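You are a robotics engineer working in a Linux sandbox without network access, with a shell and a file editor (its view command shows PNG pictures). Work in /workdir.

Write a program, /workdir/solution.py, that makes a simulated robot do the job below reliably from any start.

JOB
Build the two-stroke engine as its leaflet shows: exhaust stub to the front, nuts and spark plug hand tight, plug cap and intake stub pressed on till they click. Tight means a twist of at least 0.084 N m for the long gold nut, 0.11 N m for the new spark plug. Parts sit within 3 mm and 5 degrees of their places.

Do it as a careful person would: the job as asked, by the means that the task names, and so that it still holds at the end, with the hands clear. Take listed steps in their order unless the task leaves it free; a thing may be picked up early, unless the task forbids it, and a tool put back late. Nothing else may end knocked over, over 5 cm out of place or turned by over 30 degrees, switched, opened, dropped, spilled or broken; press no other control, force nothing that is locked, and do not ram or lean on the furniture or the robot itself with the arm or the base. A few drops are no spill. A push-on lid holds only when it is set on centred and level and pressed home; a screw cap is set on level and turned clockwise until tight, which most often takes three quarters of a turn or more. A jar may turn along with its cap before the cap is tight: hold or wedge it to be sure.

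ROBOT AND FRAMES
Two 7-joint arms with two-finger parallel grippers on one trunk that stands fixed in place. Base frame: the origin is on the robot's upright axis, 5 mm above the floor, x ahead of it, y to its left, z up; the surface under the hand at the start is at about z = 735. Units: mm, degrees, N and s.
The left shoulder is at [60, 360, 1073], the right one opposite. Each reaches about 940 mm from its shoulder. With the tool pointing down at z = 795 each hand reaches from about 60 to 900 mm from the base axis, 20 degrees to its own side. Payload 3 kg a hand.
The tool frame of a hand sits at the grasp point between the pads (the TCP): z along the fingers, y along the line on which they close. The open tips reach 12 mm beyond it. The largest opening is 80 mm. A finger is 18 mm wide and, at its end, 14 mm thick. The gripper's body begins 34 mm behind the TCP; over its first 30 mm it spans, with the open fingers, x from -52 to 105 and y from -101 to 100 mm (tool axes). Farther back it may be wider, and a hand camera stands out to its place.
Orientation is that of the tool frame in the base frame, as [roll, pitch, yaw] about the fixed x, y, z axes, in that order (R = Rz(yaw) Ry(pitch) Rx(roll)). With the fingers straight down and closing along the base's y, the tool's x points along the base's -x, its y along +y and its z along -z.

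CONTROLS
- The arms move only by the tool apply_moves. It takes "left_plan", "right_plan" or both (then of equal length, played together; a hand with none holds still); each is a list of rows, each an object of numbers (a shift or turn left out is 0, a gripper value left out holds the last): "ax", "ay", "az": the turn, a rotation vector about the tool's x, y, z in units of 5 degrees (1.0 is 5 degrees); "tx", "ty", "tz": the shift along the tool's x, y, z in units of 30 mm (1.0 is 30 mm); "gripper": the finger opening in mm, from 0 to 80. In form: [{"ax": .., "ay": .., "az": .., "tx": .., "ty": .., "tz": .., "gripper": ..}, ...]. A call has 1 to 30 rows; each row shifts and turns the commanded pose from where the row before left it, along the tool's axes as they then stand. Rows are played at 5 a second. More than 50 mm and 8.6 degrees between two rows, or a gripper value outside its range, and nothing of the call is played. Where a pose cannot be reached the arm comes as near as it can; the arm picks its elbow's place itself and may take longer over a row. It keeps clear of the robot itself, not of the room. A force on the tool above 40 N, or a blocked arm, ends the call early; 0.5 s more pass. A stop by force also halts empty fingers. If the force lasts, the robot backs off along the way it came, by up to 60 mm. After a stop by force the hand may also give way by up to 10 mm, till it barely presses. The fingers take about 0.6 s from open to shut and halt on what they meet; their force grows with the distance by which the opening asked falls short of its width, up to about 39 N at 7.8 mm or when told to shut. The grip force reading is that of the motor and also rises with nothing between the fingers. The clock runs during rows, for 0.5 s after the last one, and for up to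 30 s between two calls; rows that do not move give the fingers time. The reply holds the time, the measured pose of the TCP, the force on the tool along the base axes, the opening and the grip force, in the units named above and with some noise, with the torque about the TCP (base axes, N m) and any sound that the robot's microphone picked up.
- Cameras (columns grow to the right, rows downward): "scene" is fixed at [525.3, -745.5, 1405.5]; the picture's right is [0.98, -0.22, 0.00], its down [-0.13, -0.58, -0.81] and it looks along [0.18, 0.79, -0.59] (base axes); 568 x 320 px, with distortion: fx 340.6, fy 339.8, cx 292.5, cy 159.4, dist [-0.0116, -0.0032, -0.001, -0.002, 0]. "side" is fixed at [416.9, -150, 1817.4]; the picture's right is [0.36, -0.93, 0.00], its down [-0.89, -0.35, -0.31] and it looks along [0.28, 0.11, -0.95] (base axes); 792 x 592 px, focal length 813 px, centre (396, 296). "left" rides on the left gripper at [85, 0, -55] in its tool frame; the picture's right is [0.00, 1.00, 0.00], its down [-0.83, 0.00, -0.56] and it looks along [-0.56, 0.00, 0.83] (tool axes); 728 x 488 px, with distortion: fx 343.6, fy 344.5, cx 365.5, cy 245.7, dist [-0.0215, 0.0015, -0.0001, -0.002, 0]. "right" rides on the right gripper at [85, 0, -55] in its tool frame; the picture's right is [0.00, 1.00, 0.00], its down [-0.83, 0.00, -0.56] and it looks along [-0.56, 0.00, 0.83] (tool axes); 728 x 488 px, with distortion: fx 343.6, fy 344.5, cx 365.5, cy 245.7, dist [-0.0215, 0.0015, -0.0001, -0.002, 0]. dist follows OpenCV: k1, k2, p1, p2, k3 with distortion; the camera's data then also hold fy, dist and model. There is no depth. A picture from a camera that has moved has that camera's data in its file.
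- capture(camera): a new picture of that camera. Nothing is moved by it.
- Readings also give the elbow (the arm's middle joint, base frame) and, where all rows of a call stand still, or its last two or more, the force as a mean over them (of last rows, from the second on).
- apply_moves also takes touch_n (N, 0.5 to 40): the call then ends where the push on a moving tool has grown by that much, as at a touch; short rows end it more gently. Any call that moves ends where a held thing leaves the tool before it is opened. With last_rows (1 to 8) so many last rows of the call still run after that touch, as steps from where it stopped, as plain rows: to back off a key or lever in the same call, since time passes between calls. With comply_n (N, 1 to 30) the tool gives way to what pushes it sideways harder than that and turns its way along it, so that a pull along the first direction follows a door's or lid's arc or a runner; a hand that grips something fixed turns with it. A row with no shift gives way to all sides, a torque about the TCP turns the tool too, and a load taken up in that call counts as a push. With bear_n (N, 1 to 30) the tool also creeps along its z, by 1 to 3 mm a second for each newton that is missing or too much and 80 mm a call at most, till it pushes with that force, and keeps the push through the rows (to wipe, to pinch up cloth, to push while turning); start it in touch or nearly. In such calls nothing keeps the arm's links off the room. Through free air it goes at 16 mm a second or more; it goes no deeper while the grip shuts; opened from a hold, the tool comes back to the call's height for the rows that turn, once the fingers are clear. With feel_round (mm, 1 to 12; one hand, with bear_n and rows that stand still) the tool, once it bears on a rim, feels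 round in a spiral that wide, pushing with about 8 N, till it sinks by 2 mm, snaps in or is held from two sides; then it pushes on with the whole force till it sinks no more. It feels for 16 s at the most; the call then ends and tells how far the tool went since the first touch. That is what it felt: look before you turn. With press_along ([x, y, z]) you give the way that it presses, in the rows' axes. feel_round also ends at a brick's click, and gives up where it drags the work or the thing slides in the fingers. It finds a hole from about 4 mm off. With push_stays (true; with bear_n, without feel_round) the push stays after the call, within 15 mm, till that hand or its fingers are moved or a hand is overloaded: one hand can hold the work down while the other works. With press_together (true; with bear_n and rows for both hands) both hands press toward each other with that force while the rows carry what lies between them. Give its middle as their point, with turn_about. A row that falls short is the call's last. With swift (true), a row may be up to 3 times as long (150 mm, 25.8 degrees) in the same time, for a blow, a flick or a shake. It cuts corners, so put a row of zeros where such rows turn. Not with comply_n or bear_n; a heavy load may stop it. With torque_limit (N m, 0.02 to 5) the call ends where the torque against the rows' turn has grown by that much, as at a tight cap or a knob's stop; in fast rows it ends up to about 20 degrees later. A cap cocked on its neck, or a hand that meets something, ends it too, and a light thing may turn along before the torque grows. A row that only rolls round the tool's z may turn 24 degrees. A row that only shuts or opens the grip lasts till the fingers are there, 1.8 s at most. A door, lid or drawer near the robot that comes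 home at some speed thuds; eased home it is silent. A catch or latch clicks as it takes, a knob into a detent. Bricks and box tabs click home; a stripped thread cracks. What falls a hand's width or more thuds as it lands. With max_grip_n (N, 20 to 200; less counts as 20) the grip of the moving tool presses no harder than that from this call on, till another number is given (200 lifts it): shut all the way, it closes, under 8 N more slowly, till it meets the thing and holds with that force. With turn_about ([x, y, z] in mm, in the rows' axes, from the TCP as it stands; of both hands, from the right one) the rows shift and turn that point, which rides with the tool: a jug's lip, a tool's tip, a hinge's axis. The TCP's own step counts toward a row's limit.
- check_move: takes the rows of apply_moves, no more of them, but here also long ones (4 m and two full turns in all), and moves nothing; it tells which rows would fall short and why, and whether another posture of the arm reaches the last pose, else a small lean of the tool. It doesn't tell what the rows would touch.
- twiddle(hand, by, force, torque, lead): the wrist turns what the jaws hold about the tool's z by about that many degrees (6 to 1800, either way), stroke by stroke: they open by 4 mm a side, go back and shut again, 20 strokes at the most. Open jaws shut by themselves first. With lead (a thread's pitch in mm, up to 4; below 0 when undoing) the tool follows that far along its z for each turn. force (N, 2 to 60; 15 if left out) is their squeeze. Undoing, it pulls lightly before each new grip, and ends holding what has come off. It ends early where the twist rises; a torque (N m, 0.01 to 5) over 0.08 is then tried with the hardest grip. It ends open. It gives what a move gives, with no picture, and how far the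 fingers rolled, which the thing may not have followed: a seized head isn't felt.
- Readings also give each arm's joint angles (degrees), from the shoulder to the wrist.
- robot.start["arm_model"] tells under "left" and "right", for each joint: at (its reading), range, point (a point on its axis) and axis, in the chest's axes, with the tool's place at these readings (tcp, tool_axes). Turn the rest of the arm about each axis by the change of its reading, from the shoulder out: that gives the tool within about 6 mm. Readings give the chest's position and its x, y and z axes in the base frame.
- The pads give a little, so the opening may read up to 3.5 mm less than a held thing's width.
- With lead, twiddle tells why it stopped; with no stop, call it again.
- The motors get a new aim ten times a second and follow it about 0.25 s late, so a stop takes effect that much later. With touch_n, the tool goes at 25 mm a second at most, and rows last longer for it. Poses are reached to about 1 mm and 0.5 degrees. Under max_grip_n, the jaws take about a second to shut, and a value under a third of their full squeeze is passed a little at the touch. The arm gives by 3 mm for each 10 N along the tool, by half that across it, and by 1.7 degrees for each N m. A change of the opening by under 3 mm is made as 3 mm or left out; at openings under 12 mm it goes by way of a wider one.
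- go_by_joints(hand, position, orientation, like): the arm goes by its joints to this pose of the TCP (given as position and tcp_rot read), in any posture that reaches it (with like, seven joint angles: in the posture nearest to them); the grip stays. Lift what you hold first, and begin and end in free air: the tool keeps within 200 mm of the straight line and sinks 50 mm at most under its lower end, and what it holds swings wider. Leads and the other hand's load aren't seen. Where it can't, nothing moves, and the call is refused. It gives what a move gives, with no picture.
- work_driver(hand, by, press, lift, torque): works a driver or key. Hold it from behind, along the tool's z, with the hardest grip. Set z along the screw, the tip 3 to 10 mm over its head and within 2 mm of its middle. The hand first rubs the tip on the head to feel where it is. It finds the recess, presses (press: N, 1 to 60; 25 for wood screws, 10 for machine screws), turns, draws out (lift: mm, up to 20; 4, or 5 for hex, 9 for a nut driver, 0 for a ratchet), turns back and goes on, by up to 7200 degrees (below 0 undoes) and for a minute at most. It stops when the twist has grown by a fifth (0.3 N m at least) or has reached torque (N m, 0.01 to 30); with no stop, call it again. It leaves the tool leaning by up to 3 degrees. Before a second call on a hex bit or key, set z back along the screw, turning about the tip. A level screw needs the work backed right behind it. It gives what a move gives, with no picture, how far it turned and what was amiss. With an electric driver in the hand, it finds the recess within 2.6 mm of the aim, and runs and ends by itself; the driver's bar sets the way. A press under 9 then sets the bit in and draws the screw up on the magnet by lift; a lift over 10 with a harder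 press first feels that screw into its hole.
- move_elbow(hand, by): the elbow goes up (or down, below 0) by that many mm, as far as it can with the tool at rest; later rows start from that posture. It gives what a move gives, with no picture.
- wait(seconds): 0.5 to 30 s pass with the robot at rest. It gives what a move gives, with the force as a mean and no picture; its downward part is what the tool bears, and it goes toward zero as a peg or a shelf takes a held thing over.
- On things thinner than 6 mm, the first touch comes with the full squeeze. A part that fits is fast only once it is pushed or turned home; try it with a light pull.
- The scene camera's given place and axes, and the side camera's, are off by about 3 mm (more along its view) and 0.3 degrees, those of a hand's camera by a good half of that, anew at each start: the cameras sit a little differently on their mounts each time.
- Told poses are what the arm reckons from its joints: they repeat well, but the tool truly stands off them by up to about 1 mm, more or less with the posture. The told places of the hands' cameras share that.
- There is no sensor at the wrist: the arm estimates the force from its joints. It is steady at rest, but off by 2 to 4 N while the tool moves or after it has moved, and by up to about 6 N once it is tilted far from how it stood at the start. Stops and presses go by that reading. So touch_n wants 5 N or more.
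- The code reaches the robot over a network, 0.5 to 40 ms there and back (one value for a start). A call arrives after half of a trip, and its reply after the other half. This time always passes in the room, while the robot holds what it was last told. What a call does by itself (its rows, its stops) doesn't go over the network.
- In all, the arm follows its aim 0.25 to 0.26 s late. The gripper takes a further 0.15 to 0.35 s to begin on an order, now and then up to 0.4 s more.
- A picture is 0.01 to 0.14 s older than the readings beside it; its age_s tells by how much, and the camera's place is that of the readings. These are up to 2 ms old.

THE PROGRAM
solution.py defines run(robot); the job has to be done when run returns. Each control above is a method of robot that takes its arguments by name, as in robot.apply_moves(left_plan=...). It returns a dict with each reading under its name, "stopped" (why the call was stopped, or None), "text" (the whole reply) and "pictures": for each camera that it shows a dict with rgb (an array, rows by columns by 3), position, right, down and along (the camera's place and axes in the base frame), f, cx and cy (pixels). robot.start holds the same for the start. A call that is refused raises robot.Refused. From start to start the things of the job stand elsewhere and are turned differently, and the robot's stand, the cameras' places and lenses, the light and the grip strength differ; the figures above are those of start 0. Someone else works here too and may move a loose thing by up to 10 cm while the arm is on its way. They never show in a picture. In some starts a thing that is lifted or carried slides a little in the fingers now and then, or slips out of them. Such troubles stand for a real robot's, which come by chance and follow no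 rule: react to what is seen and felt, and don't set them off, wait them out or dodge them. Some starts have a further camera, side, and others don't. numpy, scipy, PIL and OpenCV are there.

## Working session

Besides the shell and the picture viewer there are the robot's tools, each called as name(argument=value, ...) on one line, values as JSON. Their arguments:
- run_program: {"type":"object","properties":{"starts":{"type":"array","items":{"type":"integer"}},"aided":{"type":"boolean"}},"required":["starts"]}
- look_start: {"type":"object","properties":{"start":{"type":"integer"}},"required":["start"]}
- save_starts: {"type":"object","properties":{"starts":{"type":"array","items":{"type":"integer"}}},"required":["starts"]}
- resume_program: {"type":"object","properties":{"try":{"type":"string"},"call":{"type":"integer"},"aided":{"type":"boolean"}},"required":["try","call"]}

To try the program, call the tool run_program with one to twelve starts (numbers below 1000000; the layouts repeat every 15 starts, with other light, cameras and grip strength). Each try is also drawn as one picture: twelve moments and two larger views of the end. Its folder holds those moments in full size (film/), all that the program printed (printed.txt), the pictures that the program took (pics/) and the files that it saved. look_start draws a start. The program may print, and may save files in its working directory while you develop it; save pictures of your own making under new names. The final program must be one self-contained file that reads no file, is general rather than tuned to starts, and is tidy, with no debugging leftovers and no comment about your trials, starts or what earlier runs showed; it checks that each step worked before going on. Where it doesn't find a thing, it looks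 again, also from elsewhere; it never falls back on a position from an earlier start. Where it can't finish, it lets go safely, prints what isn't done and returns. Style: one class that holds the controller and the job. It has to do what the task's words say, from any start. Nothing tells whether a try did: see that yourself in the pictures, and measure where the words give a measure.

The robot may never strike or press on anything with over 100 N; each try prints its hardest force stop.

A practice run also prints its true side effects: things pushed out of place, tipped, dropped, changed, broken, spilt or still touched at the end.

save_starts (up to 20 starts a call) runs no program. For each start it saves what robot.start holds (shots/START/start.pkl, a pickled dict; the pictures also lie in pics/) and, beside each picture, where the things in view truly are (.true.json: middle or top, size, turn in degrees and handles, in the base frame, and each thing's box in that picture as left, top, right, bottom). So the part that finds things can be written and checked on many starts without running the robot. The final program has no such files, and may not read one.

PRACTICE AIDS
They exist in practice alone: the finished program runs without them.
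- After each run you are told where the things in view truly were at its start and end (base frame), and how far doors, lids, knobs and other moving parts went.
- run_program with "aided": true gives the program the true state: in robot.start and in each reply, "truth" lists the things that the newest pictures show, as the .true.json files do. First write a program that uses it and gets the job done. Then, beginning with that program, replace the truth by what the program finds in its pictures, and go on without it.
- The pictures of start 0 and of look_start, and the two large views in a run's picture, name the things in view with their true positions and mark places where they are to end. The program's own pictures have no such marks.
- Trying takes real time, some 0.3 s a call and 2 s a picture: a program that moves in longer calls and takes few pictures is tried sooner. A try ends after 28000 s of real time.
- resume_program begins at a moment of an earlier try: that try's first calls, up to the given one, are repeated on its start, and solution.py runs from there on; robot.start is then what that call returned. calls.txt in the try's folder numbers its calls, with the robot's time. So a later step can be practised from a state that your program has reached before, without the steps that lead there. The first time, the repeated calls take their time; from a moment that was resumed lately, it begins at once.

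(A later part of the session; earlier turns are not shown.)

View /workdir/view/a.png

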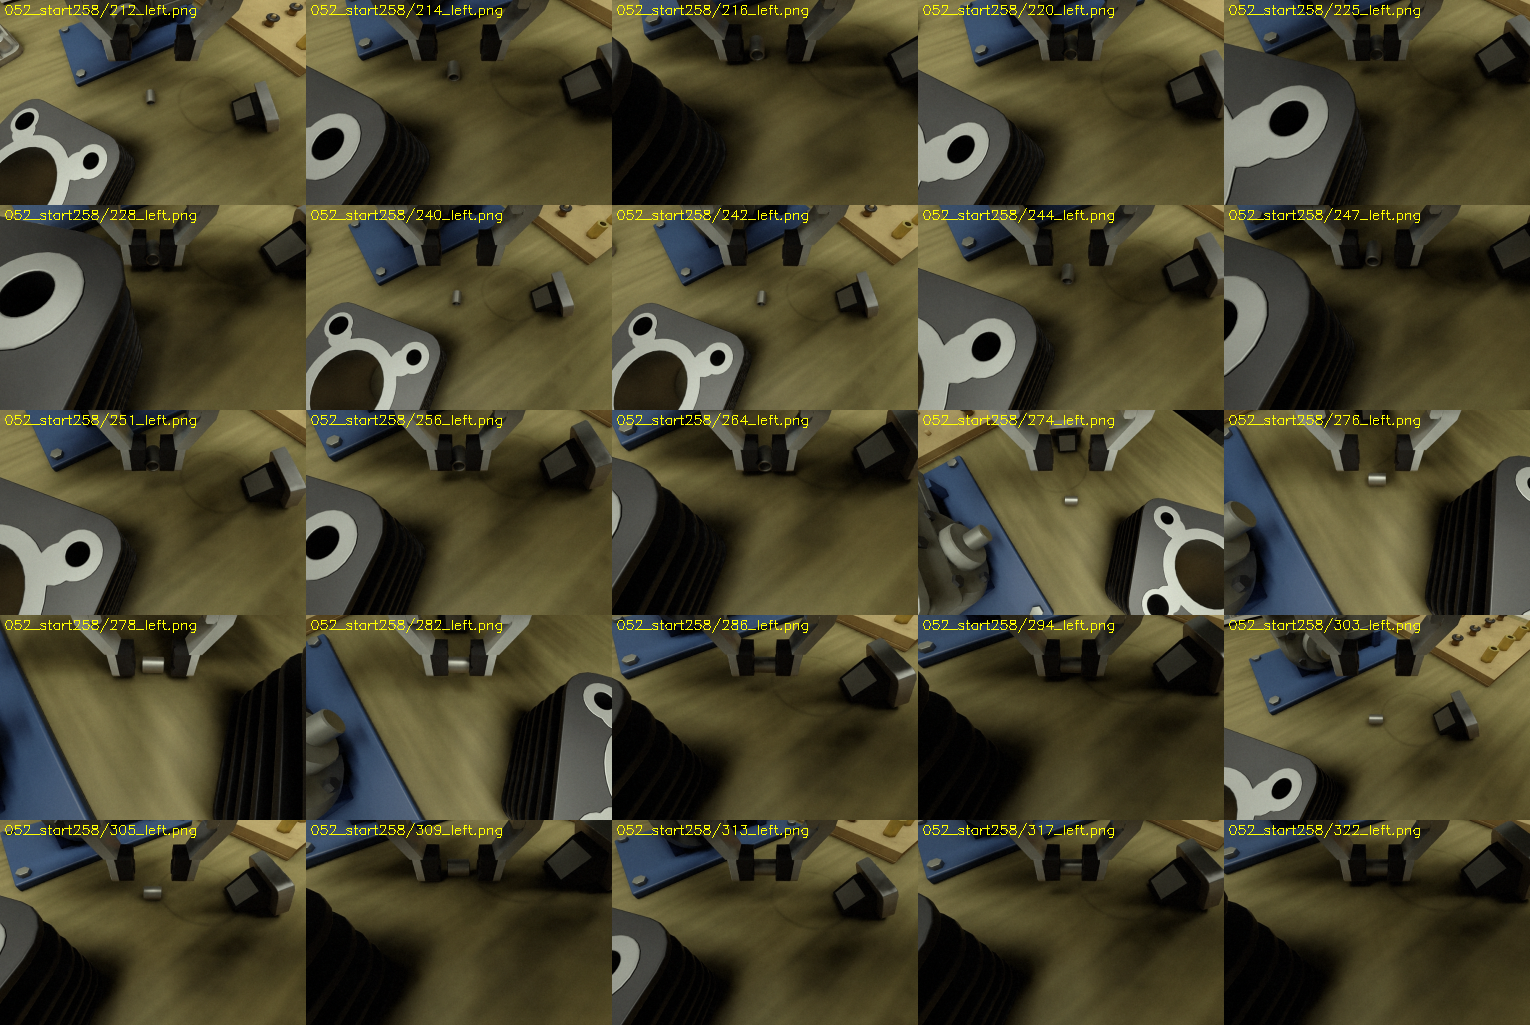

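```bash
cd /workdir; export OMP_NUM_THREADS=1; python dev/v1.py 052 259:666,52,840,-102 260:658,188,840,-86 261:628,147,832,-80 262:619,208,839,-76 263:644,268,829,-77 264:670,-2,839,-88 265:705,35,834,-77 266:680,-177,829,-104 267:605,111,835,-91; ls src; cat dev/w1.py; cat src/60_plan.py
```

```text
259 cap 721_right.png off [-0.33  1.4  -1.71] tilt 0.3 0.84 | stub 776_right.png off [0.28 0.54 0.71] tilt 0.8 0.75
260 cap 702_right.png off [-1.29  0.23 -1.36] tilt 0.1 0.90 | stub 816_right.png off [1.1  0.45 0.42] tilt 0.6 0.74
261 cap 668_right.png off [-0.12  1.35 -0.85] tilt 0.1 0.89 | stub 725_right.png off [0.87 0.03 0.63] tilt 0.5 0.74
262 cap 859_right.png off [-0.7   0.87 -1.72] tilt 0.1 0.87 | stub 915_right.png off [-0.73  1.13 -0.21] tilt 1.6 0.69
263 cap 673_left.png off [ 0.05  0.76 -1.28] tilt 0.2 0.87 | stub 733_right.png off [ 1.52 -0.17  0.2 ] tilt 1.5 0.62
264 cap 675_right.png off [-0.43  1.18 -1.88] tilt 0.2 0.86 | stub 765_right.png off [1.01 0.6  0.67] tilt 1.3 0.75
265 cap 813_right.png off [ 0.64  1.13 -1.63] tilt 0.2 0.84 | stub 884_right.png off [1.25 0.77 0.2 ] tilt 0.5 0.73
266 cap 727_right.png off [-0.91  0.25 -1.48] tilt 0.2 0.84 | stub 793_right.png off [0.36 0.64 0.31] tilt 0.8 0.75
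267 cap 765_right.png off [ 0.14  1.44 -1.66] tilt 0.4 0.86 | stub 825_right.png off [ 1.43 -0.42  0.41] tilt 0.7 0.74
00_head.py
10_geometry.py
20_parts.py
30_vision.py
40_kinds.py
50_arms.py
55_survey.py
60_plan.py
70_handle.py
80_job.py
src=open('/workdir/dev/p2.py').read();exec(src[:src.index('for i in map')])
s=offline(3);s.things,s.mounts,s.bench=pickle.load(open(f'/workdir/dev/world3.pkl','rb'))
for n,t in s.things.items(): t.model=kind_of(n).model if n in SEATS else CRANKCASE if n=='crankcase' else FIXTURES[n][0]
dz=746-s.bench
for t in s.things.values(): t.frame=raised(t.frame,dz)
s.bench+=dz
V=[s.look('left',picture(f'/workdir/runs/052_start258/pics/{k}_left.png')) for k in (359,362,364)]
n=s.cur='dowel 2';s.things['dowel 1'].frame=s.seat_of('dowel 1').frames[0];s.fitted=['dowel 1']
R=np.vstack(kind_of('reed').rests[1:3]);R=shifted(R,(np.array([468,-67,0])-placed(R,[REED.middle])[:,0])*[1,1,0]+[0,0,s.bench])
for v in V: v.blockers=v.blockers[:1]
s.register('reed',max((s.match('reed',f,V[:2],(10,6,3,2)) for f in R),key=merit_of));print(show(s.things['reed']))
y=V[2].tool[:3,1];yaw=np.degrees(np.arctan2(y[1],y[0]));print(V[2].tool,yaw)
s.things[n].frame=pose(524,-11,s.bench+5.4,yaw)@twist(turn=(0,90,0))@twist((0,0,-7.5))
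pickle.dump((s.things,s.mounts,s.bench),open('/tmp/w258.pkl','wb'))
T=s.terrain(n);seat=s.seat_of(n)
for d,g in enumerate([seat]+s.way_stations(n)):
    w=s.plan(n,s.things[n].frame,g,T);print(d,len(g.frames),w and desc(s,w), np.unique((placed(g.frames,[DOWEL.middle])[:,0,:2]/20).round()*20,axis=0).tolist() if d==2 else '')
for st in (np.inf,2):
    s.stages[n]=st;t0=time.time();w=s.next_way(n,seat,T);print(st,w.detour,w.toll,desc(s,w),easy(w),time.time()-t0)
    # ---- planning

    def crowding(self, terrain, hand, tools, gaps):
        """How far tool poses have to rise to be clear, and a cost for how close they then still are."""
        lifts = np.maximum(0.0, self.lift_needed(terrain, hand, tools, gaps))
        near = self.overlaps(terrain, hand, raised(tools, lifts), gaps[-1:], ROOMY)
        return lifts, np.clip(near[:2].max(0), 0, 8) / 5 + 5 * (near[2] > -4)

    def best_taking(self, terrain, hand, part, frame, grip):
        """The easiest way to get a grip on a part at a frame: its cost, the part's like frame, and the tool in it."""
        likes = frame @ part.likes
        cost = self.strain(hand, raised(likes @ grip.taking, [[0], [50]])).max(0)
        likes, cost = likes[np.isfinite(cost)], cost[np.isfinite(cost)]
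        if not len(likes):
            return Record(cost=np.inf)
        tools = likes @ grip.taking
        lifts, crowded = self.crowding(terrain, hand, tools, [grip.width, grip.opening])
        bite = bite_of(carry(inverse(grip.frame), grip.zone) - lifts[:, None, None] * tools[:, None, 2, :3])
        cost = np.where(bite < 0.4, np.inf, cost + crowded + 5 * np.maximum(0, 1 - bite) + self.dislike(part, tools))
        best = cost.argmin()
        return Record(cost=cost[best], hand=hand, grip=grip, like=likes[best], cramped=crowded[best] >= 5,
                      low=bool(part.face and lifts[best] > 0), swivel=0.0, toll=0,
                      tool=inverse(likes[best]) @ raised(tools[best], lifts[best]))

    def dislike(self, part, tools):
        """A cost for tool poses that are much like those that have failed, or that lean to pick up a flat gasket."""
        cost = sum(6 * (norm((tools - failed) * [25, 25, 25, 1], axis=(1, 2)) < 15) for failed in self.shunned)
        lean = np.minimum(angle_between(tools[:, :3, 2], -UP), 14) * (tools[:, 2, 3] < self.bench + 16)
        return cost + lean * (part.grips is GASKET_GRIPS)

    def best_setting(self, terrain, hand, goal, hold, width):
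        """The easiest of a goal's frames for a part with the tool at `hold` in it, and how far it has to fall."""
        cost = self.strain(hand, raised(goal.frames @ hold, [[0], [goal.depth + 20]])).max(0)
        frames, cost = goal.frames[np.isfinite(cost)], cost[np.isfinite(cost)]
        if not len(frames):
            return Record(cost=np.inf)
        drops, crowded = self.crowding(terrain, hand, raised(frames @ hold, goal.least_drop), [width, width + 8])
        drops += goal.least_drop
        cost = np.where(drops > goal.drop, np.inf, cost + crowded + 2 * drops / (goal.drop + 4))
        best = cost.argmin()
        return Record(cost=cost[best], frame=frames[best], drop=drops[best], mouth=max(goal.depth, drops[best]))

    def plan(self, name, frame, goal=None, terrain=None, grips=None, hands=HANDS):
        """The hand and grip that bring a part from a frame to a goal most easily, or None."""
        part, best = kind_of(name), Record(cost=np.inf)
        terrain = terrain or self.terrain(but=name)
        for grip, hand in product(sorted(grips or part.grips, key=cost_of), hands):
            if grip.cost >= best.cost:
                break
            if grip.risk and goal and goal.base:
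                continue
            way = self.best_taking(terrain, hand, part, frame, grip)
            way.cost += grip.cost
            if goal and way.cost < best.cost:
                way.cost += self.best_setting(terrain, hand, goal, grip.frame, grip.width).cost
            best = min(best, way, key=cost_of)
        return best if np.isfinite(best.cost) else None

    def rate_variations(self, terrain, clearance, hand, part, frame, grip, trials, thinning=1):
        """Costs of variations (pitch, roll, yaw, offset, swivel) of a grip, mostly by the room that they leave."""
        aside, swivels = trials[:, 4], trials[:, 6]
        tools = frame @ grip.spot @ leaning(trials) @ shifted(inverse(PAD_SPOT), -trials[:, 3:6])
        arm, arriving = self.posture(hand, tools, swivels), self.posture(hand, tools)
        cost, faults = self.effort(hand, arm, UTMOST)
        across = grip.spot[:3, 1] * grip.width / 2 * (grip.play < 45)
        zones = carry(frame, grip.zone + across), carry(frame, grip.zone - across)
        bite = np.min([bite_of((zone - tools[:, None, :3, 3]) @ tools[:, :3, :3]) for zone in zones], 0)
        cost += 2 * norm(trials[:, [1, 3, 4, 6]] / [10, 5, 9, 40], axis=1) ** 2
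        cost += (20 + 8 * np.abs(aside)) * np.maximum(0, 1 - bite) ** 2     # a pad's edge would push the part away
        finger = fingers_at(2).skin
        finger = finger[finger[:, 1] > 0][::thinning] - (0, 1, 0)
        digs = [depth_in(terrain(TIGHT), shifted(tools, side * gap / 2 * tools[:, :3, 1]), finger * [1, side, 1]) + 0.7
                for side in (1, -1) for gap in (grip.width, np.minimum(80, grip.opening + 2 * abs(aside[:, None])))]
        room = room_left(clearance, hand, tools, arm, thinning)
        faults += np.maximum(0, [np.abs(arm.turn + wrap(arriving.turn - arm.turn)) - UTMOST.turn, 5 * (bite < 0.3),
                                 np.abs(aside * tools[:, 2, 1]) - 2.5, np.max(digs, 0), 2 - room]).sum(0)
        cost = cost / 2 + np.interp(room, (2, 4, 6, 8, 11, 15), (20, 13, 8, 4, 1.5, 0))
        return np.where(faults > 0, NO_WAY + faults + cost / 10, cost) + self.dislike(part, tools)

    def bred_ways(self, part, likes, holds, terrain):
        """Ways to a part that vary some grips to suit a tight place, bred from very many hand poses."""
        clearance = clearance_round(terrain(0), likes[0][:3, 3])
        for hand, like, grip in product(HANDS, likes, holds):
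            limits = [18 if part.model is BARREL else 60 if like[2, 2] > 0.9 else 180,
                      25 if part.model.radius < 35 else 8, grip.play,
                      6, 33 if part.model.radius < 15 and grip.play > 45 else 2, 5, 80]
            if grip.risk == BLIND:
                limits = [70, 25, grip.play, 8, 41 - grip.opening / 2, 7, 85]
            rate = partial(self.rate_variations, terrain, clearance, hand, part, like, grip)
            cost, (pitch, roll, yaw, *offset, swivel) = best_bred(rate, np.array(limits), self.chance)
            opening = min(80, grip.opening + 2 * abs(offset[1]))
            like, spot = (like @ pose(yaw=yaw), grip.spot) if grip.play > 45 else (like, grip.spot @ pose(yaw=yaw))
            varied = grip_at(grip.width, grip.zone, spot, opening, 0.0, pitch, roll, offset, grip.risk)
            if cost + 5 < NO_WAY:
                yield Record(cost=cost + 5 + grip.cost, hand=hand, grip=varied, like=like, cramped=True,
                             low=bool(part.face and like[2, 2] > 0.9), swivel=swivel, toll=0, tool=varied.taking)

    def cramped_ways(self, name, frame, terrain):
        """Ways to a part that the usual grips hardly get at."""
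        part = kind_of(name)
        likes = frame @ part.half_turns
        likes = likes[likes[:, 2, 2] > likes[:, 2, 2].max() - 1]
        return list(self.bred_ways(part, likes, [grip for grip in part.grips if grip.plain], terrain))

    def last_resort(self, name):
        """A way to catch hold of a part anyhow, or None."""
        part, frame = kind_of(name), self.things[name].frame
        ways = self.bred_ways(part, [frame], blind_grips(part.model, frame), self.terrain(but=name))
        return min(ways, key=cost_of, default=None)

    def best_stroke(self, name, hand, hold):
        """The easiest stroke with which the plug, held at a frame in the tool's, pushes a part into the open."""
        thing, others = self.things[name], self.all_but([name, "plug"])
        floor, radius = carry(thing.frame, thing.model.skin)[:, 2].min(), thing.model.radius
        foot, plug = (carry(hold, np.vstack(PLUG.skins[:count])) for count in (2, 4))
        drawn_back = twist(25 * hold[:3, 2])    # the plug goes in and out lengthwise, to get under what juts out
        lowest, low, terrain = (terrain_of(others, self.bench, floor + rise) for rise in (17, 32, np.inf))
        clearance, itself = clearance_round(terrain(0), middle_of(thing)), terrain_of([thing], self.bench)
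        space = sum(np.minimum(space_in(terrain(0), floor + rise), radius + far) for rise, far in ((6, 15), (35, 70)))
        space -= 0.3 * np.arange(len(space))[:, None]      # a place nearer to the robot is easier to get at
        strokes = partial(strokes_through, thing, plug, space_in(lowest(0), floor + 2))

        def rate(trials, thinning=1):
            tools, places = strokes(trials)
            ends = tools[[0, -1]] @ drawn_back
            stages = np.vstack([tools[::4], ends])
            arm = self.posture(hand, stages, trials[:, 6])
            cost, faults = np.max(self.effort(hand, arm, USUAL), 1)
            room = room_left(clearance, hand, stages, arm, 2 * thinning).min(0)
            gain = height_at(space, places).min(0) - height_at(space, middle_of(thing))
            digs = [depth_in(heights(TIGHT), poses, points[::min(thinning, 5)]) for heights, poses, points in (
                (lowest, tools, foot), (low, tools, plug[len(foot):]), (terrain, stages, fingers_at(14).skin[::3]),
                (terrain, ends, plug), (itself, tools[0], plug))]
            faults += np.clip(np.vstack(digs), 0, 1).sum(0)
            faults += np.maximum(0, [3 - room, (15 - gain) / 2]).sum(0)
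            cost = cost / 2 + np.interp(room, (3, 8, 15), (15, 4, 0)) + 25 * np.exp(-gain / 30)
            cost += norm(trials[:, [3, 5, 6]] / [9, 9, 30], axis=1) ** 2 + 3 * np.cos(np.radians(trials[:, 4]))
            return np.where(faults > 0, NO_WAY + faults + cost / 10, cost) + self.dislike(kind_of("plug"), ends[0])

        cost, best = best_bred(rate, np.array([62, 45, 180, 9, 200, 12, 70]), self.chance)
        start, *_, end = strokes(best[None])[0][:, 0]
        return Record(cost=cost, poses=np.array([start @ drawn_back, start, end, end @ drawn_back]), swivel=best[6])

    def next_way(self, name, seat, terrain):
        """The easiest way for a part to its seat, or else to a place on the bench that helps; or None."""
        frame, best, cramped = self.things[name].frame, Record(cost=np.inf), None
        unavoidable = seat and min(grip.cost + self.best_setting(terrain, hand, seat, grip.frame, grip.width).cost
                                   for grip in kind_of(name).grips if grip.cost < 4 for hand in HANDS)
        for detour, goal in enumerate([seat] + self.way_stations(name)):
            toll = DETOUR * (detour + 2 * (detour >= self.stages.get(name, np.inf)))
            if not goal or best.cost < toll + 3:
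                continue
            ways = [way for way in [self.plan(name, frame, goal, terrain)] if way]
            if detour and min([best.cost - toll] + [way.cost for way in ways]) > 8:
                cramped = self.cramped_ways(name, frame, terrain) if cramped is None else cramped
                ways += [Record(**vars(way)) for way in cramped
                         if self.best_setting(terrain, way.hand, goal, way.grip.frame, way.grip.width).cost < np.inf]
            for way in ways:
                way.cost, way.detour, way.toll = way.cost + (toll or -min(unavoidable, 20)), detour, toll
            best = min([best] + ways, key=cost_of)
        return best if np.isfinite(best.cost) else None

    def in_the_way(self, name):
        """The loose parts that keep the hands from a part."""
        loose = [other for other in SEATS if other in self.things and other not in self.fitted and other != name]
        way = self.next_way(name, None, terrain_of(self.all_but([name, *loose]), self.bench))
        return [other for other in loose if way and self.lift_needed(
            terrain_of([self.things[other]], 0), way.hand, way.like @ way.tool, [way.grip.opening]) > 0]

    def seat_of(self, name):
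        """The goal for a part on the engine. A gasket is let go before the palm gets between the studs."""
        part = kind_of(name)
        seat, depth = self.things[part.base].frame @ pose(*SEATS[name], part.seat), part.mouth - part.seat
        return Record(frames=seat @ part.seat_turns, depth=depth, drop=part.drop, base=part.base,
                      least_drop=max(0.0, depth - 36) if part.face else 0.0)

    def way_stations(self, name):
        """Goals on the bench, the best first: upright, ready to be stood up, lying, tipped out, and anyhow."""
        part = kind_of(name)
        fallen = np.array([turn @ rests[0] @ half for rests in part.rests[1:] for turn in turns(45)
                           for half in part.half_turns]).reshape(-1, 4, 4)
        lying = fallen[fallen[:, 2, 2] > -0.9]
        ready = lying[lying[:, 0, 2] < -0.6]
        if part.model is BARREL:        # on an edge of its foot, from where it tips upright by itself
            ready = grounded(BARREL, np.vstack(turns(45)[:, None] @ twist(turn=(0, 42, 0)) @ turns(90)))
        choices = (turns(30), 4), (ready, 4), (lying, 4), (lying, 28), (fallen, 4)
        return [self.free_spots(name, frames, drop) for frames, drop in choices if len(frames)]

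    def free_spots(self, name, rests, drop):
        """A goal on the bench in front of the crankcase, well away from other things."""
        room = space_in(self.terrain(but=name)(0), self.bench + 1)
        spots = carry(self.things["crankcase"].frame, list(product(range(-160, 281, 20), (-135, -160, -185), [0])))
        space = np.minimum(height_at(room, spots), kind_of(name).model.radius + 70)
        spots = spots[space > space.max() - 8]
        frames = shifted(rests, spots[::1 + len(spots) // 6, None]).reshape(-1, 4, 4)
        return Record(frames=frames, depth=0.0, drop=drop, base=None, least_drop=0.0)
```

```bash
cd /workdir; cat src/80_job.py
```

```text
    # ---- the job

    def on_guide(self, name, views):
        """The best fit of a part on its seat, with its height over that seat."""
        part, goal = kind_of(name), self.seat_of(name)
        spin = 0.01 if part.period == ROUND else 10 if part.lead else 1
        fits = [guess(part.model, raised(frame, height), [0.5, 0.5, 3, 1, 1, spin], (name,))
                for frame in goal.frames[:4 if part.lead else 1]
                for height in np.arange(-part.thread, np.clip(part.drop, 2.5, 9), 2.0)]
        for thing in fits:
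            fit([thing], views, (4, 3, 2))
        best = max(fits, key=lambda thing: thing.score)
        best.height = best.frame[2, 3] - goal.frames[0][2, 3]
        return best

    def ring_shows(self, name, views):
        """Whether a ring shows on its studs: a gasket by its hue, a washer by being darker than the head."""
        part, seat = kind_of(name), self.seat_of(name).frames[0]
        colours = np.array([[colour_of(view, raised(seat, height), part.face, name) for view in views]
                            for height in range(0, part.drop // 2, 8)])
        if part.model is not WASHER:
            return (np.ptp(colours - self.colours[name], axis=-1) < 0.35).any()
        bare = [colour_of(view, raised(self.things["head"].frame, 23.7), 10.5, name) for view in views]
        return np.nansum(bare - colours[0] - 0.45) > 0

    def confirm(self, name):
        """Make sure by pictures that a part is on its seat. Gives its height over the seat."""
        part, seat = kind_of(name), self.seat_of(name).frames[0]
        felt = part.pressed or part.model is DOWEL      # a click or the fingers bear these out as well
        for again in (False, True):
            views = self.look_at(carry(seat, part.model.middle), 170, 2, but=name) if again else [self.look(self.hand)]
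            least = LIKELY if again and felt else FOUND
            if not part.face and (thing := self.on_guide(name, views)).score > least and thing.seen > 24:
                if part.lead or thing.height <= 2.5:
                    height = seat[2, 3] + thing.height * bool(part.lead)
                    thing.frame = pose(*thing.frame[:2, 3], height, yaw_of(thing.frame))
                self.register(name, thing)
                return thing.height
            if part.face and views and self.ring_shows(name, views):
                self.register(name, guess(part.model, seat, np.ones(6)))
                return 0.0
        return self.lose(name, seat[:3, 3], "it is not on its seat")

    def bring(self, name, seat=None):
        """Carry a part to its seat, or else to a better place on the bench. Tells whether it is on the seat."""
        way = self.next_way(name, seat, self.terrain(but=name))
        for other in self.in_the_way(name) if seat and not easy(way) else ():
            if not easy(way):
                self.persist(self.fetch, other, tries=3)
                way = self.next_way(name, seat, self.terrain(but=name))
        goals = list(enumerate([seat] + self.way_stations(name)))[way.detour:] if way else []
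        way = way or self.last_resort(name)
        if not goals and not (way and way.cost < 30) and self.push_out(name):
            self.lose(name, middle_of(self.things[name]), "it had to be pushed out of a tight place")
        if not way:
            raise Setback("no hand can get at it")
        self.take(name, way)
        for stage, goal in goals:
            if self.put(goal):
                self.stages[name] = stage or np.inf
                return goal is seat
        self.set_aside()
        self.lose(name, self.tool(self.hand)[:3, 3], "it had to be put aside")

    def place(self, name):
        """Get a part onto its seat."""
        part, seat = kind_of(name), self.seat_of(name)
        if name in self.missing:
            fell_at = self.missing[name]
            if not part.pressed and fell_at is not None and norm((fell_at - seat.frames[0][:3, 3])[:2]) < 45:
                with suppress(Setback):
                    if self.confirm(name) < 2.5 or part.slides_down:
                        return
        if name in self.missing:
            self.search(name)
        if not any(self.bring(name, seat) for _ in range(5)):
            raise Setback("it could not be brought to its seat")
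        if self.confirm(name) > 2.5 and not (part.slides_down or part.pressed):
            raise Setback("it does not sit right")

    def work_in(self, name):
        """Feel for a dowel that has slid down its stud, and work it to the bottom of its hole."""
        seat = self.things[name].frame = self.seat_of(name).frames[0]
        way = self.plan(name, seat) or min(self.cramped_ways(name, seat, self.terrain(name)), key=cost_of, default=None)
        if not way:
            return
        way.tool = inverse(way.like) @ raised(way.like @ way.tool, 3.5)
        self.approach(name, way)
        self.set_gap(way.hand, 0, max_grip_n=200)
        if self.gap(way.hand) > way.grip.width - 3:
            spiral = [carry(pose(yaw=45 * i), (1.6 * np.sin(i * np.pi / 24), 0, 0)) for i in range(25)]
            self.bear(12, *shifted(self.aim[way.hand], spiral))
        else:
            self.fitted.remove(name)
            self.missing[name] = self.things.pop(name).frame[:3, 3]
        self.set_gap(way.hand, way.grip.opening)
        self.rise(35)

    def twiddle(self, name, by, torque):
        """Turn a nut or the plug by at most so many degrees. Tells whether it got as tight as the torque."""
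        while by > 30:
            reply = self.call("twiddle", hand=self.hand, by=min(by, 1800), lead=kind_of(name).lead, torque=torque)
            self.aim[self.hand] = self.tool(self.hand)
            if "rose to the torque" in reply["text"]:
                return True
            rolled = re.search(r"fingers rolled: ([\d.]+)", reply["text"])
            by -= max(float(rolled[1]) if rolled else 0, 360)
        return False

    def screw_down(self, name):
        """Turn a nut or the plug that stands on its thread till it is tight."""
        if name in self.missing:
            self.place(name)
        part, frame = kind_of(name), self.things[name].frame
        if not (way := self.plan(name, frame, grips=part.grips[:1])):
            raise Setback("no hand can turn it")
        self.hand = way.hand
        self.make_way_for(way.hand)
        self.travel(way.hand, raised(way.like @ way.tool, 30), gap=way.grip.opening)
        seen = self.on_guide(name, [self.look(way.hand)])
        self.settle(way.hand, shifted(way.like @ way.tool, (seen.frame - frame)[:3, 3]), touch_n=7)
        snug = self.twiddle(name, 360 * float(max(seen.height + part.thread, 0) + 3) / part.lead, SNUG)
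        if snug:
            self.twiddle(name, 90, HAND_TIGHT)
        self.rise(35)
        if self.confirm(name) > 1.8 - part.thread or not snug:
            raise Setback("it is not tight")

    def clear_the_engine(self):
        """Fetch out the parts that would be out of reach once the engine stands taller."""
        tower = guess(TOWER, self.things["crankcase"].frame, np.ones(6))
        for name in list(SEATS)[list(SEATS).index("copper"):]:
            if name in self.things:
                if not self.plan(name, self.things[name].frame, terrain=self.terrain(name, [tower])):
                    with suppress(Setback):
                        self.persist(self.fetch, name, tries=3)

    def fetch(self, name):
        if name in self.missing:
            self.search(name)
        self.bring(name)

    def persist(self, step, name, tries=9):
        """Try a step on a part till it works."""
        for tries_left in reversed(range(tries)):
            try:
                return step(name)
            except Setback as trouble:
                print(f"The {kind_of(name).label}: {trouble}.")
                if not tries_left:
                    raise

    def install(self, name):
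        self.persist(self.place, name)
        if kind_of(name).lead:
            self.persist(self.screw_down, name, tries=4)
        self.fitted.append(name)
        if kind_of(name).model is DOWEL:
            with suppress(Setback):     # the barrel pushes in a dowel that the hands cannot
                self.persist(self.work_in, name, tries=3)
            if name in self.missing:
                self.persist(self.search, name, tries=2)
                self.install(name)

    def build(self):
        """Do the whole job, or as much of it as can be done, and end with the hands empty and clear."""
        self.read_start()
        try:
            self.survey()
            self.clear_the_engine()
            for name in SEATS:
                self.install(name)
            print("The engine is built.")
        except Exception as trouble:    # whatever went wrong, the hands have to end empty and clear
            print(f"Stopped: {trouble}. Not fitted: {', '.join(name for name in SEATS if name not in self.fitted)}.")
        with suppress(Setback, self.robot.Refused):
            if self.held:
                self.set_aside()
        for hand in HANDS:
            with suppress(Setback, self.robot.Refused):
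                self.park(hand)


def run(robot):
    EngineBuilder(robot).build()
```

View /workdir/view/a.png

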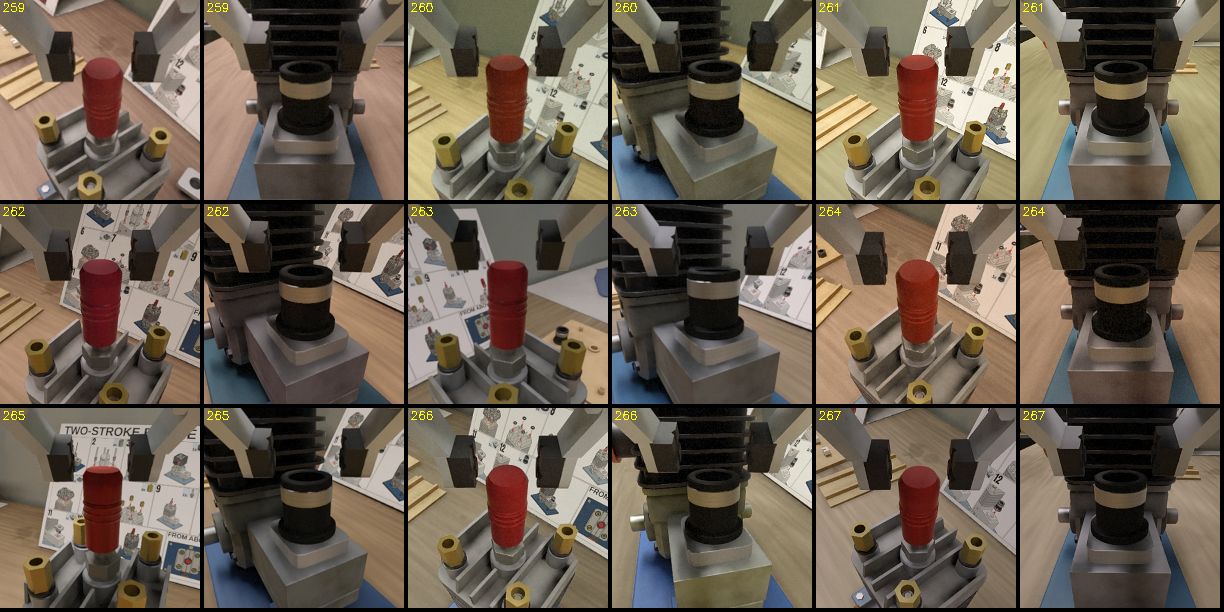

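```bash
cd /workdir; cat runs/052_start258/printed.txt | head -60; cat src/70_handle.py
```

```text
The dowel: it had to be put aside.
The dowel: it could not be brought to its seat.
The dowel: it could not be brought to its seat.
The dowel: it could not be brought to its seat.
The dowel: it could not be brought to its seat.
The dowel: it slipped out of the fingers.
The dowel: it could not be brought to its seat.
The dowel: it could not be brought to its seat.
The dowel: it could not be brought to its seat.
Stopped: it could not be brought to its seat. Not fitted: dowel 2, green, barrel, copper, head, washer 1, washer 2, washer 3, washer 4, nut 1, nut 2, nut 3, nut 4, plug, cap, reed, stub.
    # ---- taking and setting down

    def lose(self, name, place, reason):
        self.things.pop(name, None)
        self.stages.pop(name, None)
        self.missing[name], self.held = place, None
        raise Setback(reason)

    def doubt(self, name, reason):
        """Give up a try at a part, and seek it anew if the last pictures hardly showed it."""
        if name not in self.fitted and self.things[name].score < FOUND:
            self.lose(name, self.things[name].frame[:3, 3], reason)
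        raise Setback(reason)

    def drift(self, name, view):
        """The small move from where a fixed thing is known to be to where it is by a hand's picture."""
        known = self.things[name]
        seen = guess(known.model, known.frame, [1, 1, 0.5, 0.005, 0.005, 0.3], known.names)
        fit([seen], [view], (4, 2))
        return seen.frame @ inverse(known.frame)

    def follow(self, name, views, reaches):
        """Refit a resting part to close views. It counts as missing if the last view should show it but does not."""
        known = self.things[name]
        if name in self.fitted:
            return self.drift("crankcase", views[-1]) @ known.frame
        slack = 0.7, ASLANT if known.slack[3] == ASLANT else LEVEL
        last = self.match(name, known.frame, views[-1:], reaches, *slack)
        if last.seen > len(known.model.points) / 4:
            if last.score < PRESENT and oddness_in(views[-1:], name)(carry(last.frame, last.model.skin)).mean() < 0.3:
                self.lose(name, known.frame[:3, 3], "it was no longer at its place")
            self.register(name, self.match(name, known.frame, views, reaches, *slack))
        return self.things[name].frame

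    def approach(self, name, way):
        """Bring the open fingers round a part, watching it on the way down. Gives the last picture."""
        hand, views, target, opening = way.hand, [], way.like @ way.tool, way.grip.opening
        self.things[name].frame, self.hand = way.like, hand
        self.make_way_for(hand)
        height = max(70, self.lift_needed(self.terrain(), hand, target, [opening], ROOMY, way.swivel) + 8)
        if not self.travel(hand, raised(target, height), gap=opening, descent=height, swivel=way.swivel):
            raise Setback("the hand was stopped on its way")
        terrain = self.terrain(but=name)
        for height, reaches in ((height, (10, 6, 3, 2)), (25, (10, 6, 3, 2)), (2 * way.low, (4, 2)))[not way.cramped:]:
            views.append(self.look(hand))
            target = self.follow(name, views, reaches) @ way.tool
            planned, needed = self.lift_needed(terrain, hand, np.array([way.like @ way.tool, target]),
                                               [opening - 2], (0, -2, 0), way.swivel)
            if needed > max(planned, 0) + 3 and norm((target - way.like @ way.tool) * [40, 40, 40, 1]) > 1.5:
                self.doubt(name, "it was not quite where it had been seen")
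            target = raised(target, height)
            self.settle(hand, target, speed=25 if easy(way) else 8, touch_n=7)
            if norm(self.tool(hand)[:3, 3] - target[:3, 3]) > 3 or self.arm_touches():
                self.shunned.append(way.like @ way.tool)
                self.doubt(name, "the hand could not get at it")
        if way.low:     # a flat part is taken with the fingertips resting on what it lies on
            self.move(hand, raised(self.aim[hand], -4.3), speed=5, touch_n=12)
        views.append(self.look(hand))
        self.follow(name, views, (4, 2))
        return views[-1]

    def take(self, name, way):
        """Close the fingers on a part, note how it lies between them, and lift it. Gives the frame that it left."""
        hand, grip, part = way.hand, way.grip, kind_of(name)
        view = self.approach(name, way)
        thing = self.things[name]
        if thing.score < PRESENT and name != self.sought:
            self.lose(name, thing.frame[:3, 3], "it did not lie as it was thought to")
        if part.face:
            self.colours[name] = colour_of(view, thing.frame, part.face, name)
        self.shunned.append(view.tool)      # till the grip has proved itself
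        self.set_gap(hand, 0, max_grip_n=part.squeeze)
        least, most = (-5, grip.opening) if grip.risk == BLIND else part.gaps
        if not least < self.gap(hand) - grip.width < most:
            self.set_gap(hand, min(80, max(grip.opening, self.gap(hand) + 4)))
            self.lose(name, thing.frame[:3, 3], "the fingers did not close on it")
        off = inverse(view.tool @ PAD_SPOT) @ thing.frame @ grip.taking @ PAD_SPOT
        frame = PAD_SPOT @ twist(off[:3, 3] * [1, 0, 1], rotvec(off) * [0, 1, 0]) @ inverse(grip.frame @ PAD_SPOT)
        self.register(name, guess(part.model, frame, np.ones(6), held=True, axes=inverse(frame) @ plumb_in(view.tool)))
        self.held, self.width, self.sought = name, max(grip.width, self.gap(hand)), None
        self.rise(32, speed=50)
        self.check_hold()
        self.shunned.pop()
        return thing.frame

    def rise(self, least, speed=80):
        """Lift the working hand straight up, out of all tight places."""
        aim, gap = self.aim[self.hand], self.gap(self.hand)
        lift = self.lift_needed(self.terrain(), self.hand, aim, [gap], ROOMY) + 10
        self.move(self.hand, raised(aim, max(lift, least)), speed=speed, rest=1)

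    def load(self):
        """The held part, if it is still held."""
        if "left the tool" in self.reading["text"]:
            self.move(self.hand, rest=10)
        if self.gap(self.hand) < max(0.4 * self.width, self.width - 22):
            self.lose(self.held, self.tool(self.hand)[:3, 3], "it slipped out of the fingers")
        return self.things[self.held]

    def check_hold(self):
        """See whether the held part has sunk or swung between the pads. Gives the picture."""
        known, view, part = self.load(), self.look(self.hand), kind_of(self.held)
        now, before = plumb_in(view.tool), known.frame @ known.axes
        gasket = part.grips is GASKET_GRIPS     # the closing pads may tip it or turn it

        def trial(plumb, sink, swing, roll, spin, slack):
            frame = plumb @ twist((0, 0, sink), (roll, swing, 0)) @ inverse(plumb) @ known.frame @ pose(yaw=spin)
            thing = guess(known.model, frame, slack, known.names, held=True, axes=inverse(frame) @ plumb)
            fit([thing], [view], (10, 6, 3, 2) if gasket else (5, 3, 2))
            change = inverse(plumb) @ thing.frame @ inverse(known.frame @ pose(yaw=spin)) @ plumb
            pinched = (np.abs(carry(thing.frame, known.model.skin)[:, ::2]) < (PAD_HALF + 3, TIP + 1)).all(1).any()
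            thing.merit = (pinched * thing.score * thing.seen / (thing.seen + 10)
                           - min(0.1, (rotvec(change)[1] / 60) ** 2) - (change[0, 3] / slack[0] / 16) ** 2)
            return thing

        shares = np.linspace(0, 1, 1 + round(angle_between(now[:3, 2], before[:3, 2]) / 25))
        plumbs, rolls = [between(now, before, share) for share in shares], (0, -7, 7) if gasket else (0,)
        spins = (0, 20, 40) if part.lead else range(-45, 46, 15) if part.model is REED and self.width > 44 else (0,)
        best = trial(now, 0, 0, 0, 0, [0.02, 1, 0.02, 0.05, 0.05, 0.2])
        for enough, sinks, swings, aside in ((0.7, range(-8 if gasket else -2, 11, 2), range(-10, 11, 5), 0.1),
                                             (0.55, range(-9, 25, 3), range(-48, 49, 8), 1.0)):
            if best.merit < enough:
                slid = max((trial(*start, [max(aside, 0.5 * gasket), 0.5, 1, 0.5, 2, 1])
                            for start in product(plumbs, sinks, swings, rolls, spins)), key=lambda thing: thing.merit)
                best = slid if slid.merit > max(PRESENT, best.merit + 0.12) else best
        self.register(self.held, best)
        return view

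    def centre(self, frame):
        """Bring the held part to a frame in small steps, till it is well centred. Tells whether nothing stopped it."""
        target = frame @ inverse(self.load().frame)
        self.settle(self.hand, raised(target, 2), speed=40)
        for attempt in range(7):
            miss = target[:3, 3] - self.tool(self.hand)[:3, 3]
            if self.reading["stopped"] or (attempt and norm(miss[:2]) < 0.3 + 0.05 * attempt):
                break
            self.move(self.hand, shifted(self.aim[self.hand], miss * [0.7, 0.7, 1]), speed=15)
        return not self.reading["stopped"]

    def line_up(self, goal):
        """Hold the part just over its goal, going by pictures that show both. Gives the chosen setting, or None."""
        for _ in range(4):
            held = self.load()
            setting = self.best_setting(self.terrain(), self.hand, goal, inverse(held.frame), self.width)
            if not np.isfinite(setting.cost) or (kind_of(self.held).grips is GASKET_GRIPS and held.score < PRESENT):
                break
            arrived = self.travel(self.hand, raised(setting.frame, setting.mouth + 16) @ inverse(held.frame), load=held,
                                  descent=setting.mouth + 16 - setting.drop)
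            view = self.check_hold()
            if not arrived or norm(rotvec(inverse(held.frame) @ self.load().frame)) > 3:
                continue
            if goal.base:
                setting.frame = self.drift(goal.base, view) @ setting.frame
            for _ in range(3):
                before = carry(self.load().frame, held.model.skin)
                free = self.centre(raised(setting.frame, setting.mouth + 4))
                self.check_hold()
                if not free:
                    return None
                if norm(carry(self.load().frame, held.model.skin) - before, axis=1).max() < 0.8:
                    break
            return setting
        return None

    def height_over(self, frame):
        return (self.tool(self.hand) @ self.load().frame)[2, 3] - frame[2, 3]

    def bear(self, force, *targets, **options):
        """Push straight down with a force, while the tool goes through the targets."""
        down = -self.tool(self.hand)[2, :3]
        self.move(self.hand, *targets, rest=5, bear_n=force, press_along=down.tolist(), **options)

    def lower(self, frame, heights, enough):
        """Lower the held part by stages, feeling for the way in where it catches. Tells whether it got low enough."""
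        for speed, height in zip((10, max(8, 20 * self.aim[self.hand][2, 2] ** 2)), heights):
            while (start := self.height_over(frame)) > height + 1:
                if self.move(self.hand, raised(self.aim[self.hand], height - start), speed=speed, touch_n=6):
                    break
                if (caught := self.height_over(frame)) > enough:
                    self.bear(9, feel_round=3)
                if norm((self.tool(self.hand) @ self.load().frame - frame)[:2, 3]) > 6:
                    return False
                if self.height_over(frame) > caught - 1.5:
                    return self.height_over(frame) < enough
        return self.height_over(frame) < enough

    def press_home(self):
        """Push the held part on. Tells whether it clicked."""
        self.sounds = set()
        self.bear(30)
        if not self.sounds & CLICKS:
            self.move(self.hand, raised(self.aim[self.hand], -35), speed=12)
        return bool(self.sounds & CLICKS)

    def put(self, goal):
        """Set the held part down at a goal and leave it. Tells whether that worked; if not, it is still held."""
        part = kind_of(self.held)
        for _ in range(3):
            if not (setting := self.line_up(goal)):
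                break
            last = setting.drop if setting.drop > (2 if part.slides_down else max(part.drop, 4)) else -3.0
            enough = goal.drop + 6 if part.slides_down else 6 if part.pressed or part.lead else setting.drop + 3
            enough = max(2.0, min(goal.depth - 2.2, enough)) if goal.base else 8.0
            if self.lower(setting.frame, (max(goal.depth - 7, last), last), max(enough, last + 1.5)):
                if not (goal.base and part.pressed) or self.press_home():
                    self.leave(setting.frame)
                    return True
            self.aim[self.hand] = self.tool(self.hand)
            self.rise(setting.mouth + 16 - self.height_over(setting.frame), speed=40)
            self.check_hold()
        return False

    def leave(self, frame):
        """Let go of the held part, which is to come to rest at a frame, and rise from it."""
        name, model = self.held, kind_of(self.held).model
        self.set_gap(self.hand, self.width + 8)
        self.register(name, guess(model, frame, np.ones(6)))
        self.held = None
        if model is BARREL and frame[2, 2] < 0.9:
            self.move(self.hand, self.aim[self.hand] @ pose(z=-70), speed=30)
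            self.lose(name, frame[:3, 3], "it had to be turned over")
        self.rise(35)

    def set_aside(self):
        """Put the held part down on a free spot, however it is held."""
        held, tool = self.load(), self.tool(self.hand)
        points, spots = carry(tool @ held.frame, held.model.skin), self.free_spots(self.held, turns(30), 0).frames
        tools = spots @ shifted(tool, -np.append(points.mean(0)[:2], points[:, 2].min()))
        cost, excess = self.effort(self.hand, self.posture(self.hand, tools), UTMOST)
        cost += 5 * excess + np.maximum(0, self.lift_needed(self.terrain(), self.hand, tools, [self.width + 8], ROOMY))
        self.travel(self.hand, raised(tools[cost.argmin()], 40), load=held)
        self.move(self.hand, raised(self.aim[self.hand], -60), speed=20, touch_n=6)
        self.leave(self.tool(self.hand) @ held.frame)

    def sweep(self, name):
        """Make a stroke at a part with the held plug."""
        held, hand = self.load(), self.hand
        stroke = self.best_stroke(name, hand, held.frame)
        height = max(50, self.lift_needed(self.terrain(), hand, stroke.poses[0], [0], ROOMY, stroke.swivel) + 8)
        over = raised(stroke.poses[0], height)
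        if stroke.cost > NO_WAY or not self.travel(hand, over, load=held, descent=height, swivel=stroke.swivel):
            return
        self.shunned.append(stroke.poses[0])
        self.check_hold()
        for target, speed in zip(stroke.poses @ twist((held.frame - self.load().frame)[:3, 3]), (20, 10, 12, 20)):
            self.settle(hand, target, speed=speed, touch_n=7)
            if norm(self.tool(hand)[:3, 3] - target[:3, 3]) > 3 or self.arm_touches():
                self.move(hand, self.aim[hand] @ twist(25 * held.frame[:3, 2]), speed=20, touch_n=9)
                break
        self.rise(32, speed=50)

    def push_out(self, name):
        """Push a part out of a tight place with the plug's foot, and put the plug back. Tells whether it could try."""
        if "plug" in [name, *self.fitted]:
            return False
        if "plug" in self.missing:
            self.search("plug")
        ways = [self.plan("plug", self.things["plug"].frame, grips=STICK_GRIPS, hands=[hand]) for hand in HANDS]
        costs = [self.best_stroke(name, way.hand, inverse(way.grip.frame)).cost if way else np.inf for way in ways]
        if not (ways := [(cost + way.cost, way) for cost, way in zip(costs, ways) if cost < NO_WAY]):
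            return False
        frame = self.take("plug", min(ways, key=lambda choice: choice[0])[1])
        home = Record(frames=frame @ turns(30), depth=13.0, drop=4, base=None, least_drop=0.0)
        self.sweep(name)
        self.check_hold()
        if not self.put(home):
            self.set_aside()
        return True
```

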